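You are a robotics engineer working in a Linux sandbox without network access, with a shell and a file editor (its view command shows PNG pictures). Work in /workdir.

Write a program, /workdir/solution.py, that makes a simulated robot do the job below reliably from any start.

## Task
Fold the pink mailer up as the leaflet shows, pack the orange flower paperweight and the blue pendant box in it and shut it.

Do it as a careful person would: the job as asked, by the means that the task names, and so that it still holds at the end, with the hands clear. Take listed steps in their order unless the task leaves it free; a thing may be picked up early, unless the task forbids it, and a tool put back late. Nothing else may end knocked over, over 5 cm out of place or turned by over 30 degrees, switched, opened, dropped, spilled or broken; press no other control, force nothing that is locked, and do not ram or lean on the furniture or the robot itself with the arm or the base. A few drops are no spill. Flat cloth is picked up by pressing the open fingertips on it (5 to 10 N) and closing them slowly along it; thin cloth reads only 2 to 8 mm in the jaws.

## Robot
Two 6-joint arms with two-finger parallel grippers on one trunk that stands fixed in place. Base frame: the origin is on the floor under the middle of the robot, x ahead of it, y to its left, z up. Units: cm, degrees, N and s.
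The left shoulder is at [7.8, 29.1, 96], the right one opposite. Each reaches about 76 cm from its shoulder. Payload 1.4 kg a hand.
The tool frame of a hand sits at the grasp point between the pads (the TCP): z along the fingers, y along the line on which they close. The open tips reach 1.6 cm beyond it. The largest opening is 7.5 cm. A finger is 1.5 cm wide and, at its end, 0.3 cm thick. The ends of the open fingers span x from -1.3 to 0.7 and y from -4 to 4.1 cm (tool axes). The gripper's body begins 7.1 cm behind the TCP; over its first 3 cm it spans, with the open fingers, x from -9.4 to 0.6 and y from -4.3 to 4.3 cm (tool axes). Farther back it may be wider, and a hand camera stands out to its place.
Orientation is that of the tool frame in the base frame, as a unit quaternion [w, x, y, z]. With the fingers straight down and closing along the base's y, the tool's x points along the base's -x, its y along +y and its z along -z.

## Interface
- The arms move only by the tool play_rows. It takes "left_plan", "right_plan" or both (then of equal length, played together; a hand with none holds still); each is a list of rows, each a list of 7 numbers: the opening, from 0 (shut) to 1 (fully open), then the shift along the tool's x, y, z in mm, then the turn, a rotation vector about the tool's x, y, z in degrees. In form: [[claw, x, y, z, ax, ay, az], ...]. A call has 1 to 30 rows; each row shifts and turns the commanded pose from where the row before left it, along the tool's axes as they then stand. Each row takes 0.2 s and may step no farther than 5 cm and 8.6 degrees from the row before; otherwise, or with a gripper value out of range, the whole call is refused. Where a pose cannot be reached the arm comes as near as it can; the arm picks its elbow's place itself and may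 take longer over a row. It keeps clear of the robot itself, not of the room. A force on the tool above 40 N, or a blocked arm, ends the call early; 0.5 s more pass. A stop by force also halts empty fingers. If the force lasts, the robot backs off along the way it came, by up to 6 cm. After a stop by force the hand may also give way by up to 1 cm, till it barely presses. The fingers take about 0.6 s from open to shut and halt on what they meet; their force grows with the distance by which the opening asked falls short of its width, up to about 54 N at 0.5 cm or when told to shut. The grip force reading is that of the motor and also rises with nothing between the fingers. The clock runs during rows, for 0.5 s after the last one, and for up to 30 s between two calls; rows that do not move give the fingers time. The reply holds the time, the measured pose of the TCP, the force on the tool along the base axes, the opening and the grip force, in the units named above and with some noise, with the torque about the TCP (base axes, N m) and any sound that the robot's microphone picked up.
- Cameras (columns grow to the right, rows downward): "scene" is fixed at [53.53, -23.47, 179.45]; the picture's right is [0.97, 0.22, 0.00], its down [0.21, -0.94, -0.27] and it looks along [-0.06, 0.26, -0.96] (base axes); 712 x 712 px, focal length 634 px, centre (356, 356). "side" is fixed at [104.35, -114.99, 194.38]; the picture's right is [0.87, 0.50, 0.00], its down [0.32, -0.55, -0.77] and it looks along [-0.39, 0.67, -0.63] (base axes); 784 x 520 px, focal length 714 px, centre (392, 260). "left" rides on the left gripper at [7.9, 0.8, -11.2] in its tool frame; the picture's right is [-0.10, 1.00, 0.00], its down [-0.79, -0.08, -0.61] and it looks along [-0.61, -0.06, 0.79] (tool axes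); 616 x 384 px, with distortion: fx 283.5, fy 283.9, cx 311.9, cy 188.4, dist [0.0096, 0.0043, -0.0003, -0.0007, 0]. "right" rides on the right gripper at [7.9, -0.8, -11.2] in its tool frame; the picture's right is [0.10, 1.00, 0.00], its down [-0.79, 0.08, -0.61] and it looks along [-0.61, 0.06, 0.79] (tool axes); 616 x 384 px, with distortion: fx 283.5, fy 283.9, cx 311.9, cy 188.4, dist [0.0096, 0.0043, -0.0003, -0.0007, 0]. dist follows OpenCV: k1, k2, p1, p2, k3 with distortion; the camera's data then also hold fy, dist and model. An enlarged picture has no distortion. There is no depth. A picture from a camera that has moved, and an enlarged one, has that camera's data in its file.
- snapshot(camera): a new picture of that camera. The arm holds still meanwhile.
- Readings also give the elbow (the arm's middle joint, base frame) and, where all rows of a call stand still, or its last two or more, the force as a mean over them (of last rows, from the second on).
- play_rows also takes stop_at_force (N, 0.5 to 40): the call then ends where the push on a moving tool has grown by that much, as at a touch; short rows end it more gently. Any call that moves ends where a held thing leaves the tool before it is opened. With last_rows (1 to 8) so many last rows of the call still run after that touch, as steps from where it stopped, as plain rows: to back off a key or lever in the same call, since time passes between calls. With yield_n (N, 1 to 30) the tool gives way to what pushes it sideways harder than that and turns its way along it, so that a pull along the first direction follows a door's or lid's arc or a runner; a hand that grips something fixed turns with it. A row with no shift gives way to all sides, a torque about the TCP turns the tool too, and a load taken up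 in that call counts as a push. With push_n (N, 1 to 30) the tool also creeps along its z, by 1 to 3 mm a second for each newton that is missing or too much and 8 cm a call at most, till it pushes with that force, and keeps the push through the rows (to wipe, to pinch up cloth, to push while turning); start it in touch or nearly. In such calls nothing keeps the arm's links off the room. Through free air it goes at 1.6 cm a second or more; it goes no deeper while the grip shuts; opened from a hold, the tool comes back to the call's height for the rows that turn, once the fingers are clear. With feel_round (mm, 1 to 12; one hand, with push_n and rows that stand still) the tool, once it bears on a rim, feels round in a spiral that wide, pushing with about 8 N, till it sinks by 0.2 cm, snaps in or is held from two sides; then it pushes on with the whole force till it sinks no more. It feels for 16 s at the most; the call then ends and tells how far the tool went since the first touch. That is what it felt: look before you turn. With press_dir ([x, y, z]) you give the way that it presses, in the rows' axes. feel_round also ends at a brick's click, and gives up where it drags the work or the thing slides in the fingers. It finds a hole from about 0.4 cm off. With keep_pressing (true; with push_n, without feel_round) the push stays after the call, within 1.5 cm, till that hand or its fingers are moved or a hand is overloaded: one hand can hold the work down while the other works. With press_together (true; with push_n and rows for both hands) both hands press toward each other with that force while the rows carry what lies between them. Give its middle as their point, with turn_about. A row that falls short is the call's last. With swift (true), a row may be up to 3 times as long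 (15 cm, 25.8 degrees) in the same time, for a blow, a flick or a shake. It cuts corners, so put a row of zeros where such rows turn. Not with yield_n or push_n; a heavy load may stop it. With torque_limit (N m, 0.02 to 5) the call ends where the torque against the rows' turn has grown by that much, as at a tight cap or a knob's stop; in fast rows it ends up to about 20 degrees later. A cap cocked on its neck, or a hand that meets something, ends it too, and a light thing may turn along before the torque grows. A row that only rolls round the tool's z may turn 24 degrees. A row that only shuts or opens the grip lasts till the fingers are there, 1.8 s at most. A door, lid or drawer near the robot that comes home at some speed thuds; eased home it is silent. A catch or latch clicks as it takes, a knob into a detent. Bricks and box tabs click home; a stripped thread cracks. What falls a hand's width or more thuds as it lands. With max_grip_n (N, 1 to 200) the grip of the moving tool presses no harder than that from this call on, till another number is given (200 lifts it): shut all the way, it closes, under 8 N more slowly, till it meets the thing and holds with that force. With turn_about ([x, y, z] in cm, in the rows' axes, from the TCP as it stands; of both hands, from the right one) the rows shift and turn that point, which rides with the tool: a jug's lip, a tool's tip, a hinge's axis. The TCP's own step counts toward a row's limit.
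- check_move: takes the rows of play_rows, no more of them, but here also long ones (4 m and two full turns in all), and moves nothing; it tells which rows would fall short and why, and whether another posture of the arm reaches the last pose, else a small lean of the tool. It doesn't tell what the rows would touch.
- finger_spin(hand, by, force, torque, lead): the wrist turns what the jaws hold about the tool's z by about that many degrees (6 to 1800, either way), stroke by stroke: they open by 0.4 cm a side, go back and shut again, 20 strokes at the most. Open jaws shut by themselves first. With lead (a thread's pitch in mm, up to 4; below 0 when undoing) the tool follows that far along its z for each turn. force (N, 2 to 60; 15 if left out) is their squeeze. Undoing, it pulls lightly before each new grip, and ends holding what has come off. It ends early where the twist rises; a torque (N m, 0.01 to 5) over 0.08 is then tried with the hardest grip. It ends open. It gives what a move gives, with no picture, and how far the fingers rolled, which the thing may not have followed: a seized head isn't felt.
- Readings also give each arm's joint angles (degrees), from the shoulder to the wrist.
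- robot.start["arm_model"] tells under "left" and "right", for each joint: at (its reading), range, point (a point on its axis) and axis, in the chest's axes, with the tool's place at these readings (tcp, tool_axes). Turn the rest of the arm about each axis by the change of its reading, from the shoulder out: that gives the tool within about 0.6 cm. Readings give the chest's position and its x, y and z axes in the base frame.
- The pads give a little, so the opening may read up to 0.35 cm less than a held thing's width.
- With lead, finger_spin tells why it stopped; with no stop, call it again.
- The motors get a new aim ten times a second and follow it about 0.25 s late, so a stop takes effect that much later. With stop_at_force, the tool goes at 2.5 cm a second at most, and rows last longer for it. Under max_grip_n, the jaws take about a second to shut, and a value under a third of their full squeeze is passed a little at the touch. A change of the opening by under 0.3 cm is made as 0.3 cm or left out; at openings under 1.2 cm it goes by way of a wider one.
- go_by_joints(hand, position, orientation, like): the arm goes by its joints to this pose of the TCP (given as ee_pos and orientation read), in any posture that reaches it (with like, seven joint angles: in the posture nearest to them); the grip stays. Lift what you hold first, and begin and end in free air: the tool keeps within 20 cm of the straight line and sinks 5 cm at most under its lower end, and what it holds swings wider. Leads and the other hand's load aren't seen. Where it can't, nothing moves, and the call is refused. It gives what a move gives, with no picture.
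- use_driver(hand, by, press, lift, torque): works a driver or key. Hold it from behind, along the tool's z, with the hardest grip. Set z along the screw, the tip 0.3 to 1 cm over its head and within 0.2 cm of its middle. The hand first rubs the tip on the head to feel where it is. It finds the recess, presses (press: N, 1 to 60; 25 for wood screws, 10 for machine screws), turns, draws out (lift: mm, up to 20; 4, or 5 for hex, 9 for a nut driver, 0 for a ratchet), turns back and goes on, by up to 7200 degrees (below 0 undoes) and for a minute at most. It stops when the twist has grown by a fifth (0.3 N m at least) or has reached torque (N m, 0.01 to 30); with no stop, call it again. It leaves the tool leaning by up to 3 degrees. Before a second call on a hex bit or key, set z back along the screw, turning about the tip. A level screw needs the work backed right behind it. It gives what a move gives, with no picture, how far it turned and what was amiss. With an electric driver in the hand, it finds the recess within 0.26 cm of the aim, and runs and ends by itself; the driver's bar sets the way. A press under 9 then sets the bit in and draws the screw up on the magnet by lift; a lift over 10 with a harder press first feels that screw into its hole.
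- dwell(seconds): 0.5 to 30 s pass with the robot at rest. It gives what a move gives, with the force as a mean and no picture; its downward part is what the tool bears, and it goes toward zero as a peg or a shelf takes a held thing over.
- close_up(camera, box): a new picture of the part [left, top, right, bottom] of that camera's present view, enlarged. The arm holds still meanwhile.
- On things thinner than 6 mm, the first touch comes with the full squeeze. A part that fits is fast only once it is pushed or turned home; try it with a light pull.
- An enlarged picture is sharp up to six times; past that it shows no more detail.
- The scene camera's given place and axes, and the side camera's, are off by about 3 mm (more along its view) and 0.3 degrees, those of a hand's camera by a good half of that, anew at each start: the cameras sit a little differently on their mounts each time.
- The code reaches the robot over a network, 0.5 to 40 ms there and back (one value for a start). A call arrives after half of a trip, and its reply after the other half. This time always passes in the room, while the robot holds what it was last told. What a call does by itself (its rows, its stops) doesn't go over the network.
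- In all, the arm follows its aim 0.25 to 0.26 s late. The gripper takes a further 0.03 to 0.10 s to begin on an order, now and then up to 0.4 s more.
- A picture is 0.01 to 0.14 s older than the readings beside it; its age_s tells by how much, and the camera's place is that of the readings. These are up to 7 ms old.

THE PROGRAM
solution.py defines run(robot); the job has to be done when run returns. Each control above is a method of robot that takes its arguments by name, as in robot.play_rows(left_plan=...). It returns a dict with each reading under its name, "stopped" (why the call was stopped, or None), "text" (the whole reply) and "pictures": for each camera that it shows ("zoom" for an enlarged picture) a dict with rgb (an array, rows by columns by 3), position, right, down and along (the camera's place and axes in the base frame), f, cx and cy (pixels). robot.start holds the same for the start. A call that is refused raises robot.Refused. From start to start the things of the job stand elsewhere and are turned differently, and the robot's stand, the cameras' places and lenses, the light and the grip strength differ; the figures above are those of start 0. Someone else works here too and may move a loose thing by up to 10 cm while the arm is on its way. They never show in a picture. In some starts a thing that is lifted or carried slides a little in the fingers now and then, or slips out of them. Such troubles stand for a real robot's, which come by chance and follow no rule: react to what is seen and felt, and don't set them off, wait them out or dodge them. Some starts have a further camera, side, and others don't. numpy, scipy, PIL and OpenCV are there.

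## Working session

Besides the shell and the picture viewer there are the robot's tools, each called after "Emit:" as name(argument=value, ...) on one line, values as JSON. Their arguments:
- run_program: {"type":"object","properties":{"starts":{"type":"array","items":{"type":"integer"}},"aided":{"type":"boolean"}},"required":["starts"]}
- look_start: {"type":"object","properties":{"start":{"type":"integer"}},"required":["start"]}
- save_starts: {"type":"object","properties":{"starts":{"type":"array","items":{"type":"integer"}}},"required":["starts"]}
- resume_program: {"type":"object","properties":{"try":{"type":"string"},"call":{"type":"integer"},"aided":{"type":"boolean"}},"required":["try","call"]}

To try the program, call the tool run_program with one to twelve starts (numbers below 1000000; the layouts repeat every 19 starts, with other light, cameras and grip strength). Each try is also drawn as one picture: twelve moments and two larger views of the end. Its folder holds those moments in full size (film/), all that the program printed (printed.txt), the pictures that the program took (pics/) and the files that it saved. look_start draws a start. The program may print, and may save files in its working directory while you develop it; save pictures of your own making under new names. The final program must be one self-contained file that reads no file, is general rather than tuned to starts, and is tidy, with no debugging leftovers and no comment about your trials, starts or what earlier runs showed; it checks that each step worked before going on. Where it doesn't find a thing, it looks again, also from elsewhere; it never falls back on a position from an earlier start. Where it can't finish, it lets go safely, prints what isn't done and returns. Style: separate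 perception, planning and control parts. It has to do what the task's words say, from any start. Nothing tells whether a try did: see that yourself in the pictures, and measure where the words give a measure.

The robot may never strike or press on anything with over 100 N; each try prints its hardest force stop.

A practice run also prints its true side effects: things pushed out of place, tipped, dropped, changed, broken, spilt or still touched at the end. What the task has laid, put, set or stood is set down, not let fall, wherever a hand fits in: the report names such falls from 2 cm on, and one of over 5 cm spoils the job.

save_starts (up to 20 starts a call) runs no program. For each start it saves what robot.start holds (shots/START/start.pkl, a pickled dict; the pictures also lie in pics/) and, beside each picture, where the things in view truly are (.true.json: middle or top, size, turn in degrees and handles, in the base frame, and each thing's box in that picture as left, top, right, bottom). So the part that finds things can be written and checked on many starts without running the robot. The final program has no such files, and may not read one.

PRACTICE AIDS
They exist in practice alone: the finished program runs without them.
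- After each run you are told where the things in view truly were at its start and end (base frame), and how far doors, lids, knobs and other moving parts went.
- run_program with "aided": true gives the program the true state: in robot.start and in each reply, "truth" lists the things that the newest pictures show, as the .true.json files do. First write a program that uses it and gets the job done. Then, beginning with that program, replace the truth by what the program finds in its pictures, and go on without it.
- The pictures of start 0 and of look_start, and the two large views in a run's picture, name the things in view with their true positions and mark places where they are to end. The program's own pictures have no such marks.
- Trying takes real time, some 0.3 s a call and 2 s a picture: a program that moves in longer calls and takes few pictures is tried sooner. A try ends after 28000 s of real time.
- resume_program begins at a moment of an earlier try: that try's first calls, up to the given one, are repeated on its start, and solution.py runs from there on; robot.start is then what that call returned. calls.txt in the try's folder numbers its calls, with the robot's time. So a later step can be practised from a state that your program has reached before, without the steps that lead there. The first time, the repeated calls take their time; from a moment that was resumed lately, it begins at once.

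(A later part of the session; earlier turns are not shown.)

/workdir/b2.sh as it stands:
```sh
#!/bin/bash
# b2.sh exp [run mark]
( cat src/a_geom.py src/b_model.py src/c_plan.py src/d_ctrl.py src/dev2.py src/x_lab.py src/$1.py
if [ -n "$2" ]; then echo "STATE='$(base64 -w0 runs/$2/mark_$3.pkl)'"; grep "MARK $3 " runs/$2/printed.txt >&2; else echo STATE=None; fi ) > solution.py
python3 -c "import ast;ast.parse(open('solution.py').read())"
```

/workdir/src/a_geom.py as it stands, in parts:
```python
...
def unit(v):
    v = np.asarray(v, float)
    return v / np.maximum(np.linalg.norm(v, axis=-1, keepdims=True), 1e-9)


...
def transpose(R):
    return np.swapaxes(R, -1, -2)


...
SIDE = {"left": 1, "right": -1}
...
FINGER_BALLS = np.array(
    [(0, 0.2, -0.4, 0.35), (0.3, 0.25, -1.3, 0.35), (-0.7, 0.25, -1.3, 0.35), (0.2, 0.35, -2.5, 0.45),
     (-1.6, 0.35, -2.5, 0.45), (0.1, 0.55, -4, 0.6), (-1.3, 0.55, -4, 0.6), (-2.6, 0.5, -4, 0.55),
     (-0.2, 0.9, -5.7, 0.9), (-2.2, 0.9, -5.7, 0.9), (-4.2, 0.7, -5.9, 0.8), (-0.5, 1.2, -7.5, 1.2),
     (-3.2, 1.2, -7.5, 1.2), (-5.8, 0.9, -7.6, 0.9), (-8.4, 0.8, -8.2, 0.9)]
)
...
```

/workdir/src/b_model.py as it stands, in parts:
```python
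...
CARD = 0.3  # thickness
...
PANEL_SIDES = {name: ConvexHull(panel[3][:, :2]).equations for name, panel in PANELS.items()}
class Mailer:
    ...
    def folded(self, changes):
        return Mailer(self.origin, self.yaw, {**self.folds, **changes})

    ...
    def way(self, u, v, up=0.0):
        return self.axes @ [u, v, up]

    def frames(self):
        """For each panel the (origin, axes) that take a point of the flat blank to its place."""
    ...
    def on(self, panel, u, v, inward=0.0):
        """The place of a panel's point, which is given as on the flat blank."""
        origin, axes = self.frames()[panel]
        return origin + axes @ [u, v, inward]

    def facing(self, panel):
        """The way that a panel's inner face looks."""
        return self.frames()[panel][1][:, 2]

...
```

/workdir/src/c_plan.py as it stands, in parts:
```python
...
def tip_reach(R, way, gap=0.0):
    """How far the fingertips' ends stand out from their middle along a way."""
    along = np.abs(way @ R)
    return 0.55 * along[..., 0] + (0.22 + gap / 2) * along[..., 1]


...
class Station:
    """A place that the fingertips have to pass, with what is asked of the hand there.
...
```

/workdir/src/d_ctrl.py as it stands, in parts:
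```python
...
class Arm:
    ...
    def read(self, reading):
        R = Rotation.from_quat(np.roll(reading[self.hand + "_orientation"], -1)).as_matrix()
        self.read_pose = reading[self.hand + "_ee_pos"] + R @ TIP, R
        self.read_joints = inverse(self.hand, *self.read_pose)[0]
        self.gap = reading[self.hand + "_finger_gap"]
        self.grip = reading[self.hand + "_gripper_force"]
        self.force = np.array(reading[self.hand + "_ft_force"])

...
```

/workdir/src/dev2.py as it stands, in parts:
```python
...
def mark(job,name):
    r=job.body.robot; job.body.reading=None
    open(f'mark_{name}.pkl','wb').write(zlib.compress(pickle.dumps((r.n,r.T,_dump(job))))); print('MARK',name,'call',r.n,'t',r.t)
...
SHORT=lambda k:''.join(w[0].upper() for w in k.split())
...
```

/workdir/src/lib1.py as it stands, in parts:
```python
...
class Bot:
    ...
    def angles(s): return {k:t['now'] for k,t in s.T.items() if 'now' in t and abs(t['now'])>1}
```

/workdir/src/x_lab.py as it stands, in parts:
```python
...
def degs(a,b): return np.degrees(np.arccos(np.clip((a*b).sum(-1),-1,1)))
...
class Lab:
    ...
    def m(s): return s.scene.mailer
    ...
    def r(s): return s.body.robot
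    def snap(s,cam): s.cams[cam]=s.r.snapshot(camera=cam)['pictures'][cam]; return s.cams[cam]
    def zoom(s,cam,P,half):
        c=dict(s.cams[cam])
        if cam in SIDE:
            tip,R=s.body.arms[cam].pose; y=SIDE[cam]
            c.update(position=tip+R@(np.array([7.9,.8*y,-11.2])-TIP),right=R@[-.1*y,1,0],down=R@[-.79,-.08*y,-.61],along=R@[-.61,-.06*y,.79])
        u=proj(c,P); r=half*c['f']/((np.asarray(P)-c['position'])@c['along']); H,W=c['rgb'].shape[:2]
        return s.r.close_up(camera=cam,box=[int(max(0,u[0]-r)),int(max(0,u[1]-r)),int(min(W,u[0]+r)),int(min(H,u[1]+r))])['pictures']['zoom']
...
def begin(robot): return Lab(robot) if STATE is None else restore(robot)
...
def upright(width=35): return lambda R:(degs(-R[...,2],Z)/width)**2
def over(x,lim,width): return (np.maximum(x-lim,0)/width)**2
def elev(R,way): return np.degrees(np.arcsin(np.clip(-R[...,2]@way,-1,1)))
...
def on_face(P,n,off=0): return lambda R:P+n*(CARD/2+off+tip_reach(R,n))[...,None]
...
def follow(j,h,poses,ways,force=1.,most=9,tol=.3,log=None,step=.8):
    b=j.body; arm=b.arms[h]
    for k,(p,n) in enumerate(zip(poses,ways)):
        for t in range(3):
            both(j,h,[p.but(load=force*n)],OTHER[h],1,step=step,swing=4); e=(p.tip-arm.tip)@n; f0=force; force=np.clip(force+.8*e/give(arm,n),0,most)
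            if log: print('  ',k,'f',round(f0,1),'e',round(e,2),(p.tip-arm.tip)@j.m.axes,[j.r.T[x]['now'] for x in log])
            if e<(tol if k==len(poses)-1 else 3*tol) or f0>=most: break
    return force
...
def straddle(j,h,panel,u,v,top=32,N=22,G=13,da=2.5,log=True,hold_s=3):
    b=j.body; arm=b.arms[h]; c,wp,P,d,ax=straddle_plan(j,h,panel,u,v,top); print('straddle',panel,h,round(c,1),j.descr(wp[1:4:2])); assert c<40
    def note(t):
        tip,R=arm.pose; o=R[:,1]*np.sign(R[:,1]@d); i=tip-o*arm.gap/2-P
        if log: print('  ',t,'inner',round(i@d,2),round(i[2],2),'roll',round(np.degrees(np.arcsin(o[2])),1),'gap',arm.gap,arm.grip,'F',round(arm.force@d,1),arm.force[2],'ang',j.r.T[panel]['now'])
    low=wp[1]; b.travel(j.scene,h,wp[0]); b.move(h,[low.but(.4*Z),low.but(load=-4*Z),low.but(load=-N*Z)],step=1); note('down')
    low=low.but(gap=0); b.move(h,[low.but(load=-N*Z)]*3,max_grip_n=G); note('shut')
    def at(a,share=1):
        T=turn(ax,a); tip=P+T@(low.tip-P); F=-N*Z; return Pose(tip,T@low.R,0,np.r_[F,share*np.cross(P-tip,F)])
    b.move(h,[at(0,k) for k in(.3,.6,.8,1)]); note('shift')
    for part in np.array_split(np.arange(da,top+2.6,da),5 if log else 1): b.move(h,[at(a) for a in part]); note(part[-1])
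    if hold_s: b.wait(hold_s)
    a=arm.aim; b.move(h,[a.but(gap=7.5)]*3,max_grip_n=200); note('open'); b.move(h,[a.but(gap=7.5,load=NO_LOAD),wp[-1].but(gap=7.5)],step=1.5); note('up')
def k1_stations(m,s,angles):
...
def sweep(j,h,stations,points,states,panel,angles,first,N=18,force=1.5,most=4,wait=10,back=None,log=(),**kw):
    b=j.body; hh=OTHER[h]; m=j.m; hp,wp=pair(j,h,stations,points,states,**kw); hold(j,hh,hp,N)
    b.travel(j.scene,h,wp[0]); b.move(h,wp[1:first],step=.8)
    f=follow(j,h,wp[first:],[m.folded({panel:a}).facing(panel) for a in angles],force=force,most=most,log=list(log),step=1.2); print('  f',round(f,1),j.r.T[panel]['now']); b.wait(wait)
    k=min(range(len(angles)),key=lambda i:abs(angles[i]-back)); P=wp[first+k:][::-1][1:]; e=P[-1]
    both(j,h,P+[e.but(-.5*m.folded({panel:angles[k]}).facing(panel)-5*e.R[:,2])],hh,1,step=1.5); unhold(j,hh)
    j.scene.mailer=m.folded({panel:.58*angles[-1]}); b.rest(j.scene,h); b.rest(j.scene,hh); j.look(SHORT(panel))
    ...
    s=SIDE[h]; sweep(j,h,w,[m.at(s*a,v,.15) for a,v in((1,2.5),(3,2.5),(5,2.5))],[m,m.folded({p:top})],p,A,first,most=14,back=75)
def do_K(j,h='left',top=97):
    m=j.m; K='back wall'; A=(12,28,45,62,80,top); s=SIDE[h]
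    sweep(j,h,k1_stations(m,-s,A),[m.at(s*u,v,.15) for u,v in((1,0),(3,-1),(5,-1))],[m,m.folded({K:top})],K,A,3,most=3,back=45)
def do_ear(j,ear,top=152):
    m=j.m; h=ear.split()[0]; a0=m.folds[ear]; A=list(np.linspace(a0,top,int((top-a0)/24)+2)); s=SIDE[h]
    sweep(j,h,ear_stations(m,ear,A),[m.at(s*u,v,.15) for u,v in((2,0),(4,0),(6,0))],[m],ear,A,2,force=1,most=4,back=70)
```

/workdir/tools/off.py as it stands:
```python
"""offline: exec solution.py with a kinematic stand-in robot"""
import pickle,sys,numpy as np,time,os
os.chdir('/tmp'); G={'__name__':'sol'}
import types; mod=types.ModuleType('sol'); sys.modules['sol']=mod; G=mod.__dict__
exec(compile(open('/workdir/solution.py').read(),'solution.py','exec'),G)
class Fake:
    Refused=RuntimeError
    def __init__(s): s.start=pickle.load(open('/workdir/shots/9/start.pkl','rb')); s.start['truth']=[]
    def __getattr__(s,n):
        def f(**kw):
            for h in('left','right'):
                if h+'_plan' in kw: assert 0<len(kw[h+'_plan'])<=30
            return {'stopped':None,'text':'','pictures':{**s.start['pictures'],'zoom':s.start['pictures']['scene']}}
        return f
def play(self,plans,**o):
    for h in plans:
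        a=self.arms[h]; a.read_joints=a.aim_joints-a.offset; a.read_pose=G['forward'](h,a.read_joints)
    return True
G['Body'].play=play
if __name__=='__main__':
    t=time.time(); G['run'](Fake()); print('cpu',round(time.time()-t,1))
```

```bash
cd /workdir && sed -i "s/^G\['Body'\].play=play/G['Body'].play=play\nif 'Lab' in G: G['Lab'].look=lambda s,*a,**k:None/" tools/off.py && sed -i "s/step=1.5); note('up')/step=1.5); note('up'); j.scene.mailer=j.m.folded({panel:16})/" src/x_lab.py && ./b2.sh e24 039_start9 S; python3 tools/off.py 2>&1 | cut -c1-220 | tail -40
```

```text
shift 0.5 12@-90/x180 12@-90/x180 12@-89/x-179 12@-87/x-177 12@-86/x-176
grip left tip [-3.   -5.82  3.23] err [-0.  0. -0.] F [ 0.12 -1.11 -4.  ] gap 2.98 0.0
straddle left lid wing left 12.3 30@-94/x-89 48@-42/x-110
TEXT 119 ['']
straddle left inner wall left 0.4 2@180/x-90 42@0/x-90
TEXT 120 ['']
MARK W call 120 t 0
pair left [5.9 3.6 1.2] hold [5.   2.5  0.46] 48@-0/x-90 work 16@-90/x-151 16@-90/x-151 16@-90/x-151 16@-90/x-151 16@-90/x-151 16@-90/x-151 16@-90/x-151 16@-90/x-151
  f 1.5 77.7
TEXT 121 ['']
MARK F call 121 t 0
pair left [14.4 10.2  4.3] hold [ 1.   -0.    0.47] 24@-68/x2 work 48@-167/x-86 48@-167/x-86 48@-167/x-86 56@-169/x-85 56@-169/x-85 56@-169/x-85 56@-169/x-85 56@-169/x-85 56@-169/x-85
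  f 1.5 0.2
TEXT 122 ['']
MARK K call 122 t 0
pair left [3.7 0.8 2.9] hold [ 2.   -0.    0.46] 16@-60/x-91 work 16@-120/x-30 16@-120/x-30 16@-120/x-30 16@-120/x-30 16@-150/x-31 16@-150/x-31 16@-150/x-31 16@180/x-31 16@180/x-31 16@180/x-31 16@180/x-31
  f 1.0 -19.8
TEXT 123 ['']
MARK LFE call 123 t 0
pair right [3.7 0.7 3. ] hold [-2.    0.    0.46] 16@-120/x-89 work 16@-60/x-150 16@-60/x-150 16@-60/x-150 16@-60/x-150 16@-60/x-150 16@-60/x-150 16@-60/x-150 16@-30/x-149 16@-30/x-149 16@-0/x-149 16@-0/x-149
  f 1.0 -19.8
TEXT 124 ['']
MARK RFE call 124 t 0
pair left [12.7  0.8 11.4] hold [ 4.   -0.    0.46] 16@-60/x-91 work 40@180/x-66 40@180/x-66 40@180/x-66 32@-162/x-62 32@-162/x-62 32@-162/x-62 32@-144/x-59 32@-126/x-57 32@-108/x-55 32@-108/x-55
  f 1.0 0.2
TEXT 125 ['']
MARK LBE call 125 t 0
pair right [16.2  2.6 12.6] hold [-6.   -0.    0.46] 16@-90/x-59 work 32@-0/x34 32@-0/x34 32@-0/x34 32@-0/x34 24@-0/x32 24@-0/x32 24@-0/x32 24@-0/x32 24@-0/x32 24@-0/x32
  f 1.0 0.1
TEXT 126 ['']
MARK RBE call 126 t 0
cpu 17.0MARK S call 117 t 0
```

Emit:
resume_program(try="039_start9", call=117, aided=true)

```text
start 9: the program crashed; ended at 434 s after 104 calls; force stops 0; side effects: none; picture: runs/042_start9/film.png
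truly, at the start (base frame, cm): pink mailer middle [41.8, 21.4, 74.1], turned -86.0 degrees; orange flower paperweight middle [52.8, -17.4, 76.2], turned -56.0 degrees; pink mailer inside top [42.2, 21.4, 74.3], turned -86.0 degrees; blue pendant box middle [61.5, -11.5, 76.1], turned -51.0 degrees; pink mailer front wall middle [34.1, 20.8, 74.1], turned to 0.0 degrees (shut 90.0, open 0.0); pink mailer left front ear middle [33.4, 31.5, 74.1], turned to -0.0 degrees (shut 90.0, open 0.0); pink mailer right front ear middle [35.0, 10.1, 74.1], turned to -0.0 degrees (shut 90.0, open 0.0); pink mailer left outer wall middle [41.0, 32.8, 74.1], turned to -0.0 degrees (shut 90.0, open 0.0); pink mailer right outer wall middle [42.7, 9.9, 74.1], turned to -0.0 degrees (shut 90.0, open 0.0); pink mailer left wall top middle [40.8, 35.8, 74.1], turned to -0.0 degrees (shut 90.0, open 0.0); pink mailer back wall middle [49.6, 21.9, 74.1], turned to -0.0 degrees (shut 90.0, open 0.0); pink mailer left inner wall middle [40.6, 38.7, 74.1], turned to -0.0 degrees (shut 90.0, open 0.0); pink mailer right wall top middle [42.9, 6.9, 74.1], turned to -0.0 degrees (shut 90.0, open 0.0); pink mailer left back ear middle [48.7, 32.6, 74.1], turned to 0.0 degrees (shut 90.0, open 0.0); pink mailer right back ear middle [50.3, 11.2, 74.1], turned to 0.0 degrees (shut 90.0, open 0.0); pink mailer right inner wall middle [43.1, 4.0, 74.1], turned to -0.0 degrees (shut 90.0, open 0.0)
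truly, at the end (base frame, cm): pink mailer middle [41.8, 7.6, 74.2], turned -80.0 degrees; orange flower paperweight middle [52.8, -17.4, 76.2], turned -56.0 degrees; pink mailer inside top [42.2, 7.6, 74.3], turned -80.0 degrees; blue pendant box middle [61.5, -11.5, 76.1], turned -51.0 degrees; pink mailer left front ear middle [35.7, 16.9, 76.9], turned to 36.9 degrees (shut 90.0, open 0.0); pink mailer left inner wall middle [38.9, 24.5, 75.2], turned to 22.4 degrees (shut 90.0, open 0.0); pink mailer left wall top middle [39.4, 21.8, 74.2], turned to 1.2 degrees (shut 90.0, open 0.0); pink mailer left outer wall middle [39.9, 18.9, 74.2], turned to 0.0 degrees (shut 90.0, open 0.0); pink mailer left back ear middle [47.6, 19.4, 74.2], turned to 0.3 degrees (shut 90.0, open 0.0); pink mailer front wall middle [36.2, 6.6, 76.7], turned to 76.6 degrees (shut 90.0, open 0.0); pink mailer right inner wall middle [44.8, -9.5, 74.9], turned to 17.1 degrees (shut 90.0, open 0.0); pink mailer right front ear middle [39.6, -2.9, 77.0], turned to 52.1 degrees (shut 90.0, open 0.0)
truly, parts that move: pink mailer front wall turns from 90 (shut) to 0 (open) degrees: 0 at the start, 0 to 152.8 on the way, 76.6 at the end; pink mailer left front ear turns from 90 (shut) to 0 (open) degrees: -0 at the start, -52 to 65.8 on the way, 36.9 at the end; pink mailer right front ear turns from 90 (shut) to 0 (open) degrees: -0 at the start, -52 to 92.3 on the way, 52.1 at the end; pink mailer left outer wall turns from 90 (shut) to 0 (open) degrees: -0 at the start, -3.3 to 0.2 on the way, 0 at the end; pink mailer right outer wall turns from 90 (shut) to 0 (open) degrees: -0 at the start, -0 to 0.8 on the way, 0 at the end; pink mailer left wall top turns from 90 (shut) to 0 (open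) degrees: -0 at the start, -0.4 to 2.7 on the way, 1.2 at the end; pink mailer back wall turns from 90 (shut) to 0 (open) degrees: -0 at the start, -0.1 to 10.8 on the way, 0 at the end; pink mailer left inner wall turns from 90 (shut) to 0 (open) degrees: -0 at the start, -0 to 47 on the way, 22.4 at the end
 8@-90/x-90 8@-90/x-90 8@-45/x-90 8@-45/x-90 8@-0/x-90 16@-0/x-90 16@-0/x-90 16@-0/x-90
  f 3.8 91.3
RFE | moved [-0.88  0.93] 2.0 tilt 0 FW=77 RFE=52 RIW=17 LFE=37 LWT=1 LIW=22 LLW=23
MARK RFE call 221 t 0
[81.4  0.8 80.7]
   cost 4 like 3.9 spare 26 room 2.0 table fing 1.8 56@180/x-108 other 17.1
   cost 37 like 30.8 spare 26 room 0.0 table fing 0.2 32@180/x-90 other 12.1
   cost 9 like 3.9 spare 27 room 0.2 table fing 0.2 56@180/x-108 other 13.7
   cost 1 like 1.4 spare 27 room 4.0 table fing 2.0 40@180/x-114 other 12.4
   cost 1 like 0.7 spare 23 room 4.1 table fing 3.5 24@-158/x148 other 4.5
   cost 0 like 0.5 spare 20 room 4.4 left back ear fing 4.5 0@0/x-150 other 2.1
   cost 0 like 0.1 spare 21 room 4.5 left back ear fing 4.6 16@150/x-179 other 2.6
   cost 0 like 0.0 spare 17 room 4.8 left back ear fing 4.8 0@0/x-90 other 4.1
   cost 0 like 0.0 spare 22 room 5.4 back wall fing 4.6 8@-135/x-120 other 2.0
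   cost 0 like 0.0 spare 18 room 6.0 back wall fing 3.6 8@180/x-120 other 2.6
   holder
   cost 0 like 0.0 spare 17 room 4.3 front wall fing 3.7 8@-45/x30 
   cost 0 like 0.0 spare 19 room 2.4 table fing 2.3 8@-45/x-150 
Traceback (most recent call last):
  File "solution.py", line 879, in run
    for e in('left front ear','right front ear','left back ear','right back ear'): do_ear(j,e); mark(j,SHORT(e))
                                                                                   ~~~~~~^^^^^
  File "solution.py", line 872, in do_ear
    sweep(j,h,ear_stations(m,ear,A),[m.at(s*u,v,.15) for u,v in((2,0),(4,0),(6,0))],[m],ear,A,2,force=1,most=4,back=70)
    ~~~~~^^^^^^^^^^^^^^^^^^^^^^^^^^^^^^^^^^^^^^^^^^^^^^^^^^^^^^^^^^^^^^^^^^^^^^^^^^^^^^^^^^^^^^^^^^^^^^^^^^^^^^^^^^^^^^
  File "solution.py", line 853, in sweep
    b=j.body; hh=OTHER[h]; m=j.m; hp,wp=pair(j,h,stations,points,states,**kw); hold(j,hh,hp,N)
                                        ~~~~^^^^^^^^^^^^^^^^^^^^^^^^^^^^^^^^^
  File "solution.py", line 747, in pair
    if best[0]>=45: print(np.round(best[:3],1)); why(j,h,stations,attitudes,best[5][1]); print('   holder'); why(j,hh,best[6]); raise Stuck('pair')
                                                                                                                                ^^^^^^^^^^^^^^^^^^^
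<run_path>.Stuck: pair
```

```bash
cd /workdir && cut -c1-150 runs/042_start9/printed.txt | head -30; ls runs/042_start9 runs/042_start9/pics; grep -n "" runs/042_start9/calls.txt | sed -n '150,200p' | cut -c1-100 | head -5
```

```text
shift 0.5 12@-90/x180 12@-90/x180 12@-89/x-179 12@-87/x-177 12@-86/x-176
grip left tip [-3.09 -6.05  3.09] err [-0.09 -0.23 -0.14] F [-0.63 -0.46  2.6 ] gap 0.28 20.3
shifted | moved [-0.    0.71] 0.0 tilt 0 FW=77 RFE=-20 RIW=17 LFE=-20 LIW=3
straddle left lid wing left 13.0 30@-94/x-89 48@-42/x-110
W | moved [1.55 0.99] 0.0 tilt 5 FW=77 RFE=-20 RIW=17 LFE=-20 LIW=3 LLW=20
straddle left inner wall left 1.0 6@-113/x-90 42@-9/x-94
L | moved [ 0.54 -0.48] 0.0 tilt 0 FW=77 RFE=-20 RIW=17 LFE=-20 LIW=22 LLW=20
MARK W call 144 t 0
pair left [4.1 1.8 1.3] hold [5.   2.5  0.55] 32@-0/x-64 work 16@-90/x151 16@-90/x151 16@-90/x151 16@-90/x151 16@-90/x151 16@-90/x151 16@-90/x151 16@-
  f 9.9 148.9
FW | moved [0. 0.] 0.0 tilt 0 FW=91 RFE=-28 RIW=17 LFE=-28 LIW=22 LLW=20
MARK F call 162 t 0
pair left [16.8 12.5  4.3] hold [ 1.   -0.    0.47] 24@-68/x2 work 48@-167/x-86 48@-167/x-86 48@-167/x-86 56@-169/x-85 56@-169/x-85 56@-169/x-85 56@-1
  f 0.0 0.3
BW | moved [0.01 0.1 ] 0.0 tilt 0 FW=90 RFE=-28 RIW=17 LFE=-28 LIW=22 LLW=23
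MARK K call 178 t 0
pair left [3.8 1.  2.8] hold [ 2.   -0.    0.47] 24@-23/x-92 work 8@-90/x-60 8@-90/x-60 8@-90/x-60 8@-90/x-60 8@-90/x-60 8@-135/x-60 8@-135/x-60 8@180
  f 2.0 65.2
LFE | moved [0.55 0.33] 0.0 tilt 0 FW=91 RFE=-28 RIW=17 LFE=37 LWT=1 LIW=22 LLW=23
MARK LFE call 200 t 0
pair right [3.2 0.7 2.5] hold [-2.    0.    0.36] 16@180/x-90 work 8@-90/x-90 8@-90/x-90 8@-90/x-90 8@-90/x-90 8@-90/x-90 8@-45/x-90 8@-45/x-90 8@-0/x
  f 3.8 91.3
RFE | moved [-0.88  0.93] 2.0 tilt 0 FW=77 RFE=52 RIW=17 LFE=37 LWT=1 LIW=22 LLW=23
MARK RFE call 221 t 0
[81.4  0.8 80.7]
   cost 4 like 3.9 spare 26 room 2.0 table fing 1.8 56@180/x-108 other 17.1
   cost 37 like 30.8 spare 26 room 0.0 table fing 0.2 32@180/x-90 other 12.1
   cost 9 like 3.9 spare 27 room 0.2 table fing 0.2 56@180/x-108 other 13.7
   cost 1 like 1.4 spare 27 room 4.0 table fing 2.0 40@180/x-114 other 12.4
   cost 1 like 0.7 spare 23 room 4.1 table fing 3.5 24@-158/x148 other 4.5
runs/042_start9:
calls.txt
film
film.png
mark_F.pkl
mark_K.pkl
mark_LFE.pkl
mark_RFE.pkl
mark_W.pkl
pics
printed.txt
solution.py

runs/042_start9/pics:
153_zoom.json
153_zoom.png
154_scene.json
154_scene.png
162_zoom.json
162_zoom.png
173_zoom.json
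173_zoom.png
185_zoom.json
185_zoom.png
205_zoom.json
205_zoom.png
223_zoom.json
223_zoom.png
247_zoom.json
247_zoom.png
270_zoom.json
270_zoom.png
150:150 275.9 s play_rows
151:151 276.9 s play_rows
152:152 277.6 s play_rows
153:153 278.3 s play_rows
154:154 279.0 s play_rows
```

```bash
cd /workdir && python3 - <<'EOF'
s=open('src/x_lab.py').read()
s=s.replace("            if log: print('  ',k,'f',round(f0,1),'e',round(e,2),(p.tip-arm.tip)@j.m.axes,[j.r.T[x]['now'] for x in log])",
"            if log: (j.zoom(*log[0]) if t==0 and not isinstance(log[0],str) else 0); print('  ',k,'f',round(f0,1),'e',round(e,2),(p.tip-arm.tip)@j.m.axes,[j.r.T[x]['now'] for x in log if isinstance(x,str)])")
s=s.replace("most=3,back=45)","most=3,back=45,log=log)").replace("def do_K(j,h='left',top=97):","def do_K(j,h='left',top=97,log=()):").replace("def do_ear(j,ear,top=152):","def do_ear(j,ear,top=152,log=()):").replace("most=4,back=70)","most=4,back=70,log=log)")
open('src/x_lab.py','w').write(s)
EOF
cat > src/e25.py <<'EOF'
def run(robot):
    j=begin(robot); b=j.body; j.snap('scene'); m=j.m
    do_K(j,log=[('left',m.at(-9,15,3),9),'back wall','lid','left lid wing'])
    e='left front ear'; do_ear(j,e,log=[('scene',m.at(-8,-4,3),9),e,'front wall'])
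EOF
./b2.sh e25 042_start9 F
```

```text
MARK F call 162 t 0
```

Emit:
resume_program(try="042_start9", call=162, aided=true)

```text
start 9: the program ran to its end; ended at 390 s after 54 calls; force stops 0; side effects: none; picture: runs/043_start9/film.png
truly, at the start (base frame, cm): pink mailer middle [41.8, 21.4, 74.1], turned -86.0 degrees; orange flower paperweight middle [52.8, -17.4, 76.2], turned -56.0 degrees; pink mailer inside top [42.2, 21.4, 74.3], turned -86.0 degrees; blue pendant box middle [61.5, -11.5, 76.1], turned -51.0 degrees; pink mailer front wall middle [34.1, 20.8, 74.1], turned to 0.0 degrees (shut 90.0, open 0.0); pink mailer left front ear middle [33.4, 31.5, 74.1], turned to -0.0 degrees (shut 90.0, open 0.0); pink mailer right front ear middle [35.0, 10.1, 74.1], turned to -0.0 degrees (shut 90.0, open 0.0); pink mailer left outer wall middle [41.0, 32.8, 74.1], turned to -0.0 degrees (shut 90.0, open 0.0); pink mailer right outer wall middle [42.7, 9.9, 74.1], turned to -0.0 degrees (shut 90.0, open 0.0); pink mailer left wall top middle [40.8, 35.8, 74.1], turned to -0.0 degrees (shut 90.0, open 0.0); pink mailer back wall middle [49.6, 21.9, 74.1], turned to -0.0 degrees (shut 90.0, open 0.0); pink mailer left inner wall middle [40.6, 38.7, 74.1], turned to -0.0 degrees (shut 90.0, open 0.0); pink mailer right wall top middle [42.9, 6.9, 74.1], turned to -0.0 degrees (shut 90.0, open 0.0); pink mailer left back ear middle [48.7, 32.6, 74.1], turned to 0.0 degrees (shut 90.0, open 0.0); pink mailer right back ear middle [50.3, 11.2, 74.1], turned to 0.0 degrees (shut 90.0, open 0.0); pink mailer right inner wall middle [43.1, 4.0, 74.1], turned to -0.0 degrees (shut 90.0, open 0.0)
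truly, at the end (base frame, cm): pink mailer middle [41.0, 6.5, 74.2], turned -82.0 degrees; orange flower paperweight middle [52.8, -17.4, 76.2], turned -56.0 degrees; pink mailer inside top [41.4, 6.6, 74.3], turned -82.0 degrees; blue pendant box middle [61.5, -11.5, 76.1], turned -51.0 degrees; pink mailer left inner wall middle [38.6, 23.5, 75.2], turned to 22.4 degrees (shut 90.0, open 0.0); pink mailer left front ear middle [35.8, 16.2, 76.6], turned to 35.9 degrees (shut 90.0, open 0.0); pink mailer left wall top middle [39.0, 20.8, 74.2], turned to 1.2 degrees (shut 90.0, open 0.0); pink mailer left outer wall middle [39.4, 17.9, 74.2], turned to 0.0 degrees (shut 90.0, open 0.0); pink mailer left back ear middle [47.1, 18.2, 74.2], turned to 0.3 degrees (shut 90.0, open 0.0); pink mailer front wall middle [36.0, 5.8, 76.8], turned to 91.1 degrees (shut 90.0, open 0.0); pink mailer right inner wall middle [43.5, -10.6, 75.0], turned to 17.0 degrees (shut 90.0, open 0.0); pink mailer right front ear middle [36.5, -4.7, 76.7], turned to -27.5 degrees (shut 90.0, open 0.0)
truly, parts that move: pink mailer front wall turns from 90 (shut) to 0 (open) degrees: 0 at the start, 0 to 152.8 on the way, 91.1 at the end; pink mailer left front ear turns from 90 (shut) to 0 (open) degrees: -0 at the start, -52 to 63.8 on the way, 35.9 at the end; pink mailer right front ear turns from 90 (shut) to 0 (open) degrees: -0 at the start, -52 to -0 on the way, -27.5 at the end; pink mailer left outer wall turns from 90 (shut) to 0 (open) degrees: -0 at the start, -3.5 to 0.2 on the way, 0 at the end; pink mailer right outer wall turns from 90 (shut) to 0 (open) degrees: -0 at the start, -0 to 0.8 on the way, 0.7 at the end; pink mailer left wall top turns from 90 (shut) to 0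 (open) degrees: -0 at the start, -0.4 to 2.8 on the way, 1.2 at the end; pink mailer back wall turns from 90 (shut) to 0 (open) degrees: -0 at the start, -0.1 to 11.8 on the way, 0.1 at the end; pink mailer left inner wall turns from 90 (shut) to 0 (open) degrees: -0 at the start, -0 to 47 on the way, 22.4 at the end
pair left [16.8 12.5  4.3] hold [ 1.   -0.    0.47] 24@-68/x2 work 48@-167/x-86 48@-167/x-86 48@-167/x-86 56@-169/x-85 56@-169/x-85 56@-169/x-85 56@-169/x-85 56@-169/x-85 56@-169/x-85
   0 f 1.5 e 0.57 [0.29 0.17 0.62] [4.1, 1.6, 35.6]
   1 f 2.4 e 0.38 [0.13 0.32 0.6 ] [11.8, 5.3, 48.5]
   2 f 3.0 e -0.8 [-0.21  0.79 -0.34] [0.2, -0.2, 23.3]
   3 f 1.4 e -0.88 [-0.32  0.92 -0.14] [0.2, -0.2, 23.3]
   4 f 0.0 e -0.3 [-0.06  0.35  0.26] [0.2, -0.2, 23.3]
   5 f 0.0 e -0.26 [-0.12  0.25  0.1 ] [0.2, -0.2, 23.3]
  f 0.0 0.2
BW | moved [0.01 0.1 ] 0.0 tilt 0 FW=90 RFE=-28 RIW=17 LFE=-28 LIW=22 LLW=23
pair left [3.8 1.  2.8] hold [ 2.   -0.    0.47] 24@-23/x-92 work 8@-90/x-60 8@-90/x-60 8@-90/x-60 8@-90/x-60 8@-90/x-60 8@-135/x-60 8@-135/x-60 8@180/x-60 8@180/x-60 8@135/x-60 8@135/x-60
   0 f 1 e -0.03 [0.15 0.05 0.03] [-10.1, 92.2]
   1 f 1.0 e -0.26 [-0.13 -0.28 -0.14] [7.4, 93.1]
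   2 f 0.7 e -0.19 [-0.3  -0.1  -0.09] [21.5, 95.7]
   3 f 0.6 e 1.0 [ 0.2   1.14 -0.15] [21.1, 96.9]
   3 f 1.5 e 0.96 [ 0.14  1.13 -0.18] [21.2, 96.9]
   3 f 2.3 e 0.91 [ 0.07  1.12 -0.23] [21.3, 96.9]
   4 f 3.1 e 1.8 [ 0.86  2.24 -0.21] [21.5, 97.7]
   4 f 4.0 e 1.73 [ 0.81  2.19 -0.26] [21.7, 97.8]
   5 f 4.0 e 1.97 [ 1.75  2.44 -0.39] [21.9, 103.9]
   6 f 4.0 e 1.61 [ 2.62  3.04 -0.36] [22.1, 96.7]
   7 f 4.0 e 0.92 [ 3.56  2.88 -0.45] [23.2, 96.3]
   8 f 4.0 e -1.35 [ 2.35  2.78 -0.53] [63.1, 83.6]
  f 2.2 63.1
LFE | moved [0.65 0.31] 0.0 tilt 0 FW=91 RFE=-28 RIW=17 LFE=36 LWT=1 LIW=22 LLW=23
```

```bash
cd /workdir
cat >> src/x_lab.py <<'EOF'
BOTH_FINGERS=np.r_[FINGER_BALLS,FINGER_BALLS*[1,-1,1,1]]
def against(mm,panel,u,v,give=.5,extra=(),**kw):
    o,ax=mm.frames()[panel]; P=mm.on(panel,u,v); n=-ax[:,2]
    def off(R):
        c=BOTH_FINGERS[:,:3]@transpose(R); best=tip_reach(R,n)
        for p in(panel,)+tuple(extra):
            o,ax=mm.frames()[p]; L=(P+c-o)@ax; b=np.maximum((L[...,:2]@PANEL_SIDES[p][:,:2].T+PANEL_SIDES[p][:,2]).max(-1),0); r=BOTH_FINGERS[:,3]
            best=np.maximum(best,np.where(b<r,np.sqrt(np.maximum(r*r-b*b,0))+L[...,2],-9).max(-1))
        return best
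    lk=lambda R:((off(R)-tip_reach(R,n))/give)**2+over(-elev(R,n),-8,25)+upright(55)(R)
    return Station(lambda R:P+n*(CARD/2+off(R))[...,None],lk,mailer=mm,touching=(panel,)+tuple(extra),**kw)
def ear_stations(m,ear,angles):
    s=1 if 'right' in ear else -1; sv=1 if 'back' in ear else -1
    out=[against(m.folded({ear:a}),ear,s*12.1,sv*(7.6 if sv>0 else 6.6),.5 if sv>0 else .25) for a in angles]
    f=out[0]; n=-m.folded({ear:angles[0]}).facing(ear)
    return [Station(lambda R,k=k:f.place(R)+.8*n-k*R[...,2],f.liking,mailer=m,touching=(ear,) if k==0 else (),steady=20) for k in(5,0)]+out
def k1_stations(m,s,angles):
    w=('left' if s<0 else 'right')+' lid wing'; d=m.way(s,0); T=(w,'lid'); K='back wall'
    lk=lambda mm:lambda R:over(elev(R,mm.facing('lid')),38,5)+(degs(-R[...,2],unit(d+.8*Z))/30)**2+(R[:,:,0]@d/.5)**2
    low=lambda u,z:lambda R:m.at(s*u,15.8)+Z*(z+tip_reach(R,Z))[:,None]
    out=[Station(low(13.5,2.5),lk(m),touching=T),Station(low(13.2,.15),lk(m),touching=T,steady=20),Station(low(10,.15),lk(m),mailer=m.folded({w:60}),touching=T,steady=20),
         Station(low(6,.3),lk(m),mailer=m.folded({w:60,K:6}),touching=T,steady=20,load=-1.5*d)]
    for a in angles:
        mm=m.folded({K:a,w:45}); out.append(Station(on_face(mm.on('lid',s*5.8,15.3),-mm.facing('lid')),lk(mm),mailer=mm,touching=T))
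    return out
def do_K(j,h='left',top=97,log=()):
    m=j.m; K='back wall'; A=(12,28,45,62,80,top); s=SIDE[h]
    sweep(j,h,k1_stations(m,-s,A),[m.at(s*u,v,.15) for u,v in((1,0),(3,-1),(5,-1))],[m,m.folded({K:top})],K,A,4,N=20,most=3.5,back=45,log=log)
EOF
cat > src/e25.py <<'EOF'
def run(robot):
    j=begin(robot); b=j.body; j.snap('scene'); m=j.m
    do_K(j,log=[('left',m.at(-7,13,4),10),'back wall','lid','left lid wing']); mark(j,'K')
    e='left front ear'; do_ear(j,e,log=[e,'front wall']); mark(j,'LFE')
    for e in('right front ear','left back ear','right back ear'): do_ear(j,e); mark(j,SHORT(e))
EOF
./b2.sh e25 042_start9 F;  python3 tools/off.py 2>&1 | grep -v "^   [0-9]\|TEXT\|MARK" | cut -c1-220 | tail -40
```

```text
[51.2 12.6 38.6]
   cost 0 like 0.1 spare 21 room 3.1 table fing 3.4 56@-169/x-85 other 14.2
   cost 1 like 0.8 spare 21 room 2.0 table fing 1.3 48@-167/x-86 other 13.0
   cost 1 like 0.8 spare 22 room 2.0 table fing 1.3 48@-167/x-86 other 10.1
   cost 6 like 1.0 spare 33 room 0.2 left lid wing fing 0.8 56@-146/x-77 other 5.7
   cost 5 like 1.1 spare 34 room 0.3 left lid wing fing 0.9 64@-150/x-74 other 6.3
   cost 6 like 2.0 spare 32 room 0.4 left lid wing fing 0.9 72@-144/x-67 other 5.1
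   cost 3 like 0.8 spare 23 room 0.9 left lid wing fing 1.4 64@180/x-53 other 7.1
   cost 1 like 0.3 spare 15 room 2.1 tuck flap fing 2.1 64@170/x-80 other 6.6
   cost 0 like 0.2 spare 25 room 1.8 left lid wing fing 2.1 64@180/x-90 other 4.8
   cost 0 like 0.0 spare 31 room 2.1 tuck flap fing 1.9 56@180/x-90 other 1.8
   holder
   cost 0 like 0.0 spare 18 room 3.5 front wall fing 2.6 8@-45/x30 
   cost 0 like 0.0 spare 18 room 2.3 table fing 2.2 8@-0/x-150 
   cost 6 like 0.1 spare 26 room 0.1 front wall fing 0.6 24@-68/x2 
Traceback (most recent call last):
  File "/workdir/tools/off.py", line 22, in <module>
    t=time.time(); G['run'](Fake()); print('cpu',round(time.time()-t,1))
                   ~~~~~~~~^^^^^^^^
  File "solution.py", line 903, in run
    do_K(j,log=[('left',m.at(-7,13,4),10),'back wall','lid','left lid wing']); mark(j,'K')
    ~~~~^^^^^^^^^^^^^^^^^^^^^^^^^^^^^^^^^^^^^^^^^^^^^^^^^^^^^^^^^^^^^^^^^^^^^
  File "solution.py", line 900, in do_K
    sweep(j,h,k1_stations(m,-s,A),[m.at(s*u,v,.15) for u,v in((1,0),(3,-1),(5,-1))],[m,m.folded({K:top})],K,A,4,N=20,most=3.5,back=45,log=log)
    ~~~~~^^^^^^^^^^^^^^^^^^^^^^^^^^^^^^^^^^^^^^^^^^^^^^^^^^^^^^^^^^^^^^^^^^^^^^^^^^^^^^^^^^^^^^^^^^^^^^^^^^^^^^^^^^^^^^^^^^^^^^^^^^^^^^^^^^^^^
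  File "solution.py", line 853, in sweep
    b=j.body; hh=OTHER[h]; m=j.m; hp,wp=pair(j,h,stations,points,states,**kw); hold(j,hh,hp,N)
                                        ~~~~^^^^^^^^^^^^^^^^^^^^^^^^^^^^^^^^^
  File "solution.py", line 747, in pair
    if best[0]>=45: print(np.round(best[:3],1)); why(j,h,stations,attitudes,best[5][1]); print('   holder'); why(j,hh,best[6]); raise Stuck('pair')
                                                                                                                                ^^^^^^^^^^^^^^^^^^^
sol.Stuck: pairMARK F call 162 t 0
```

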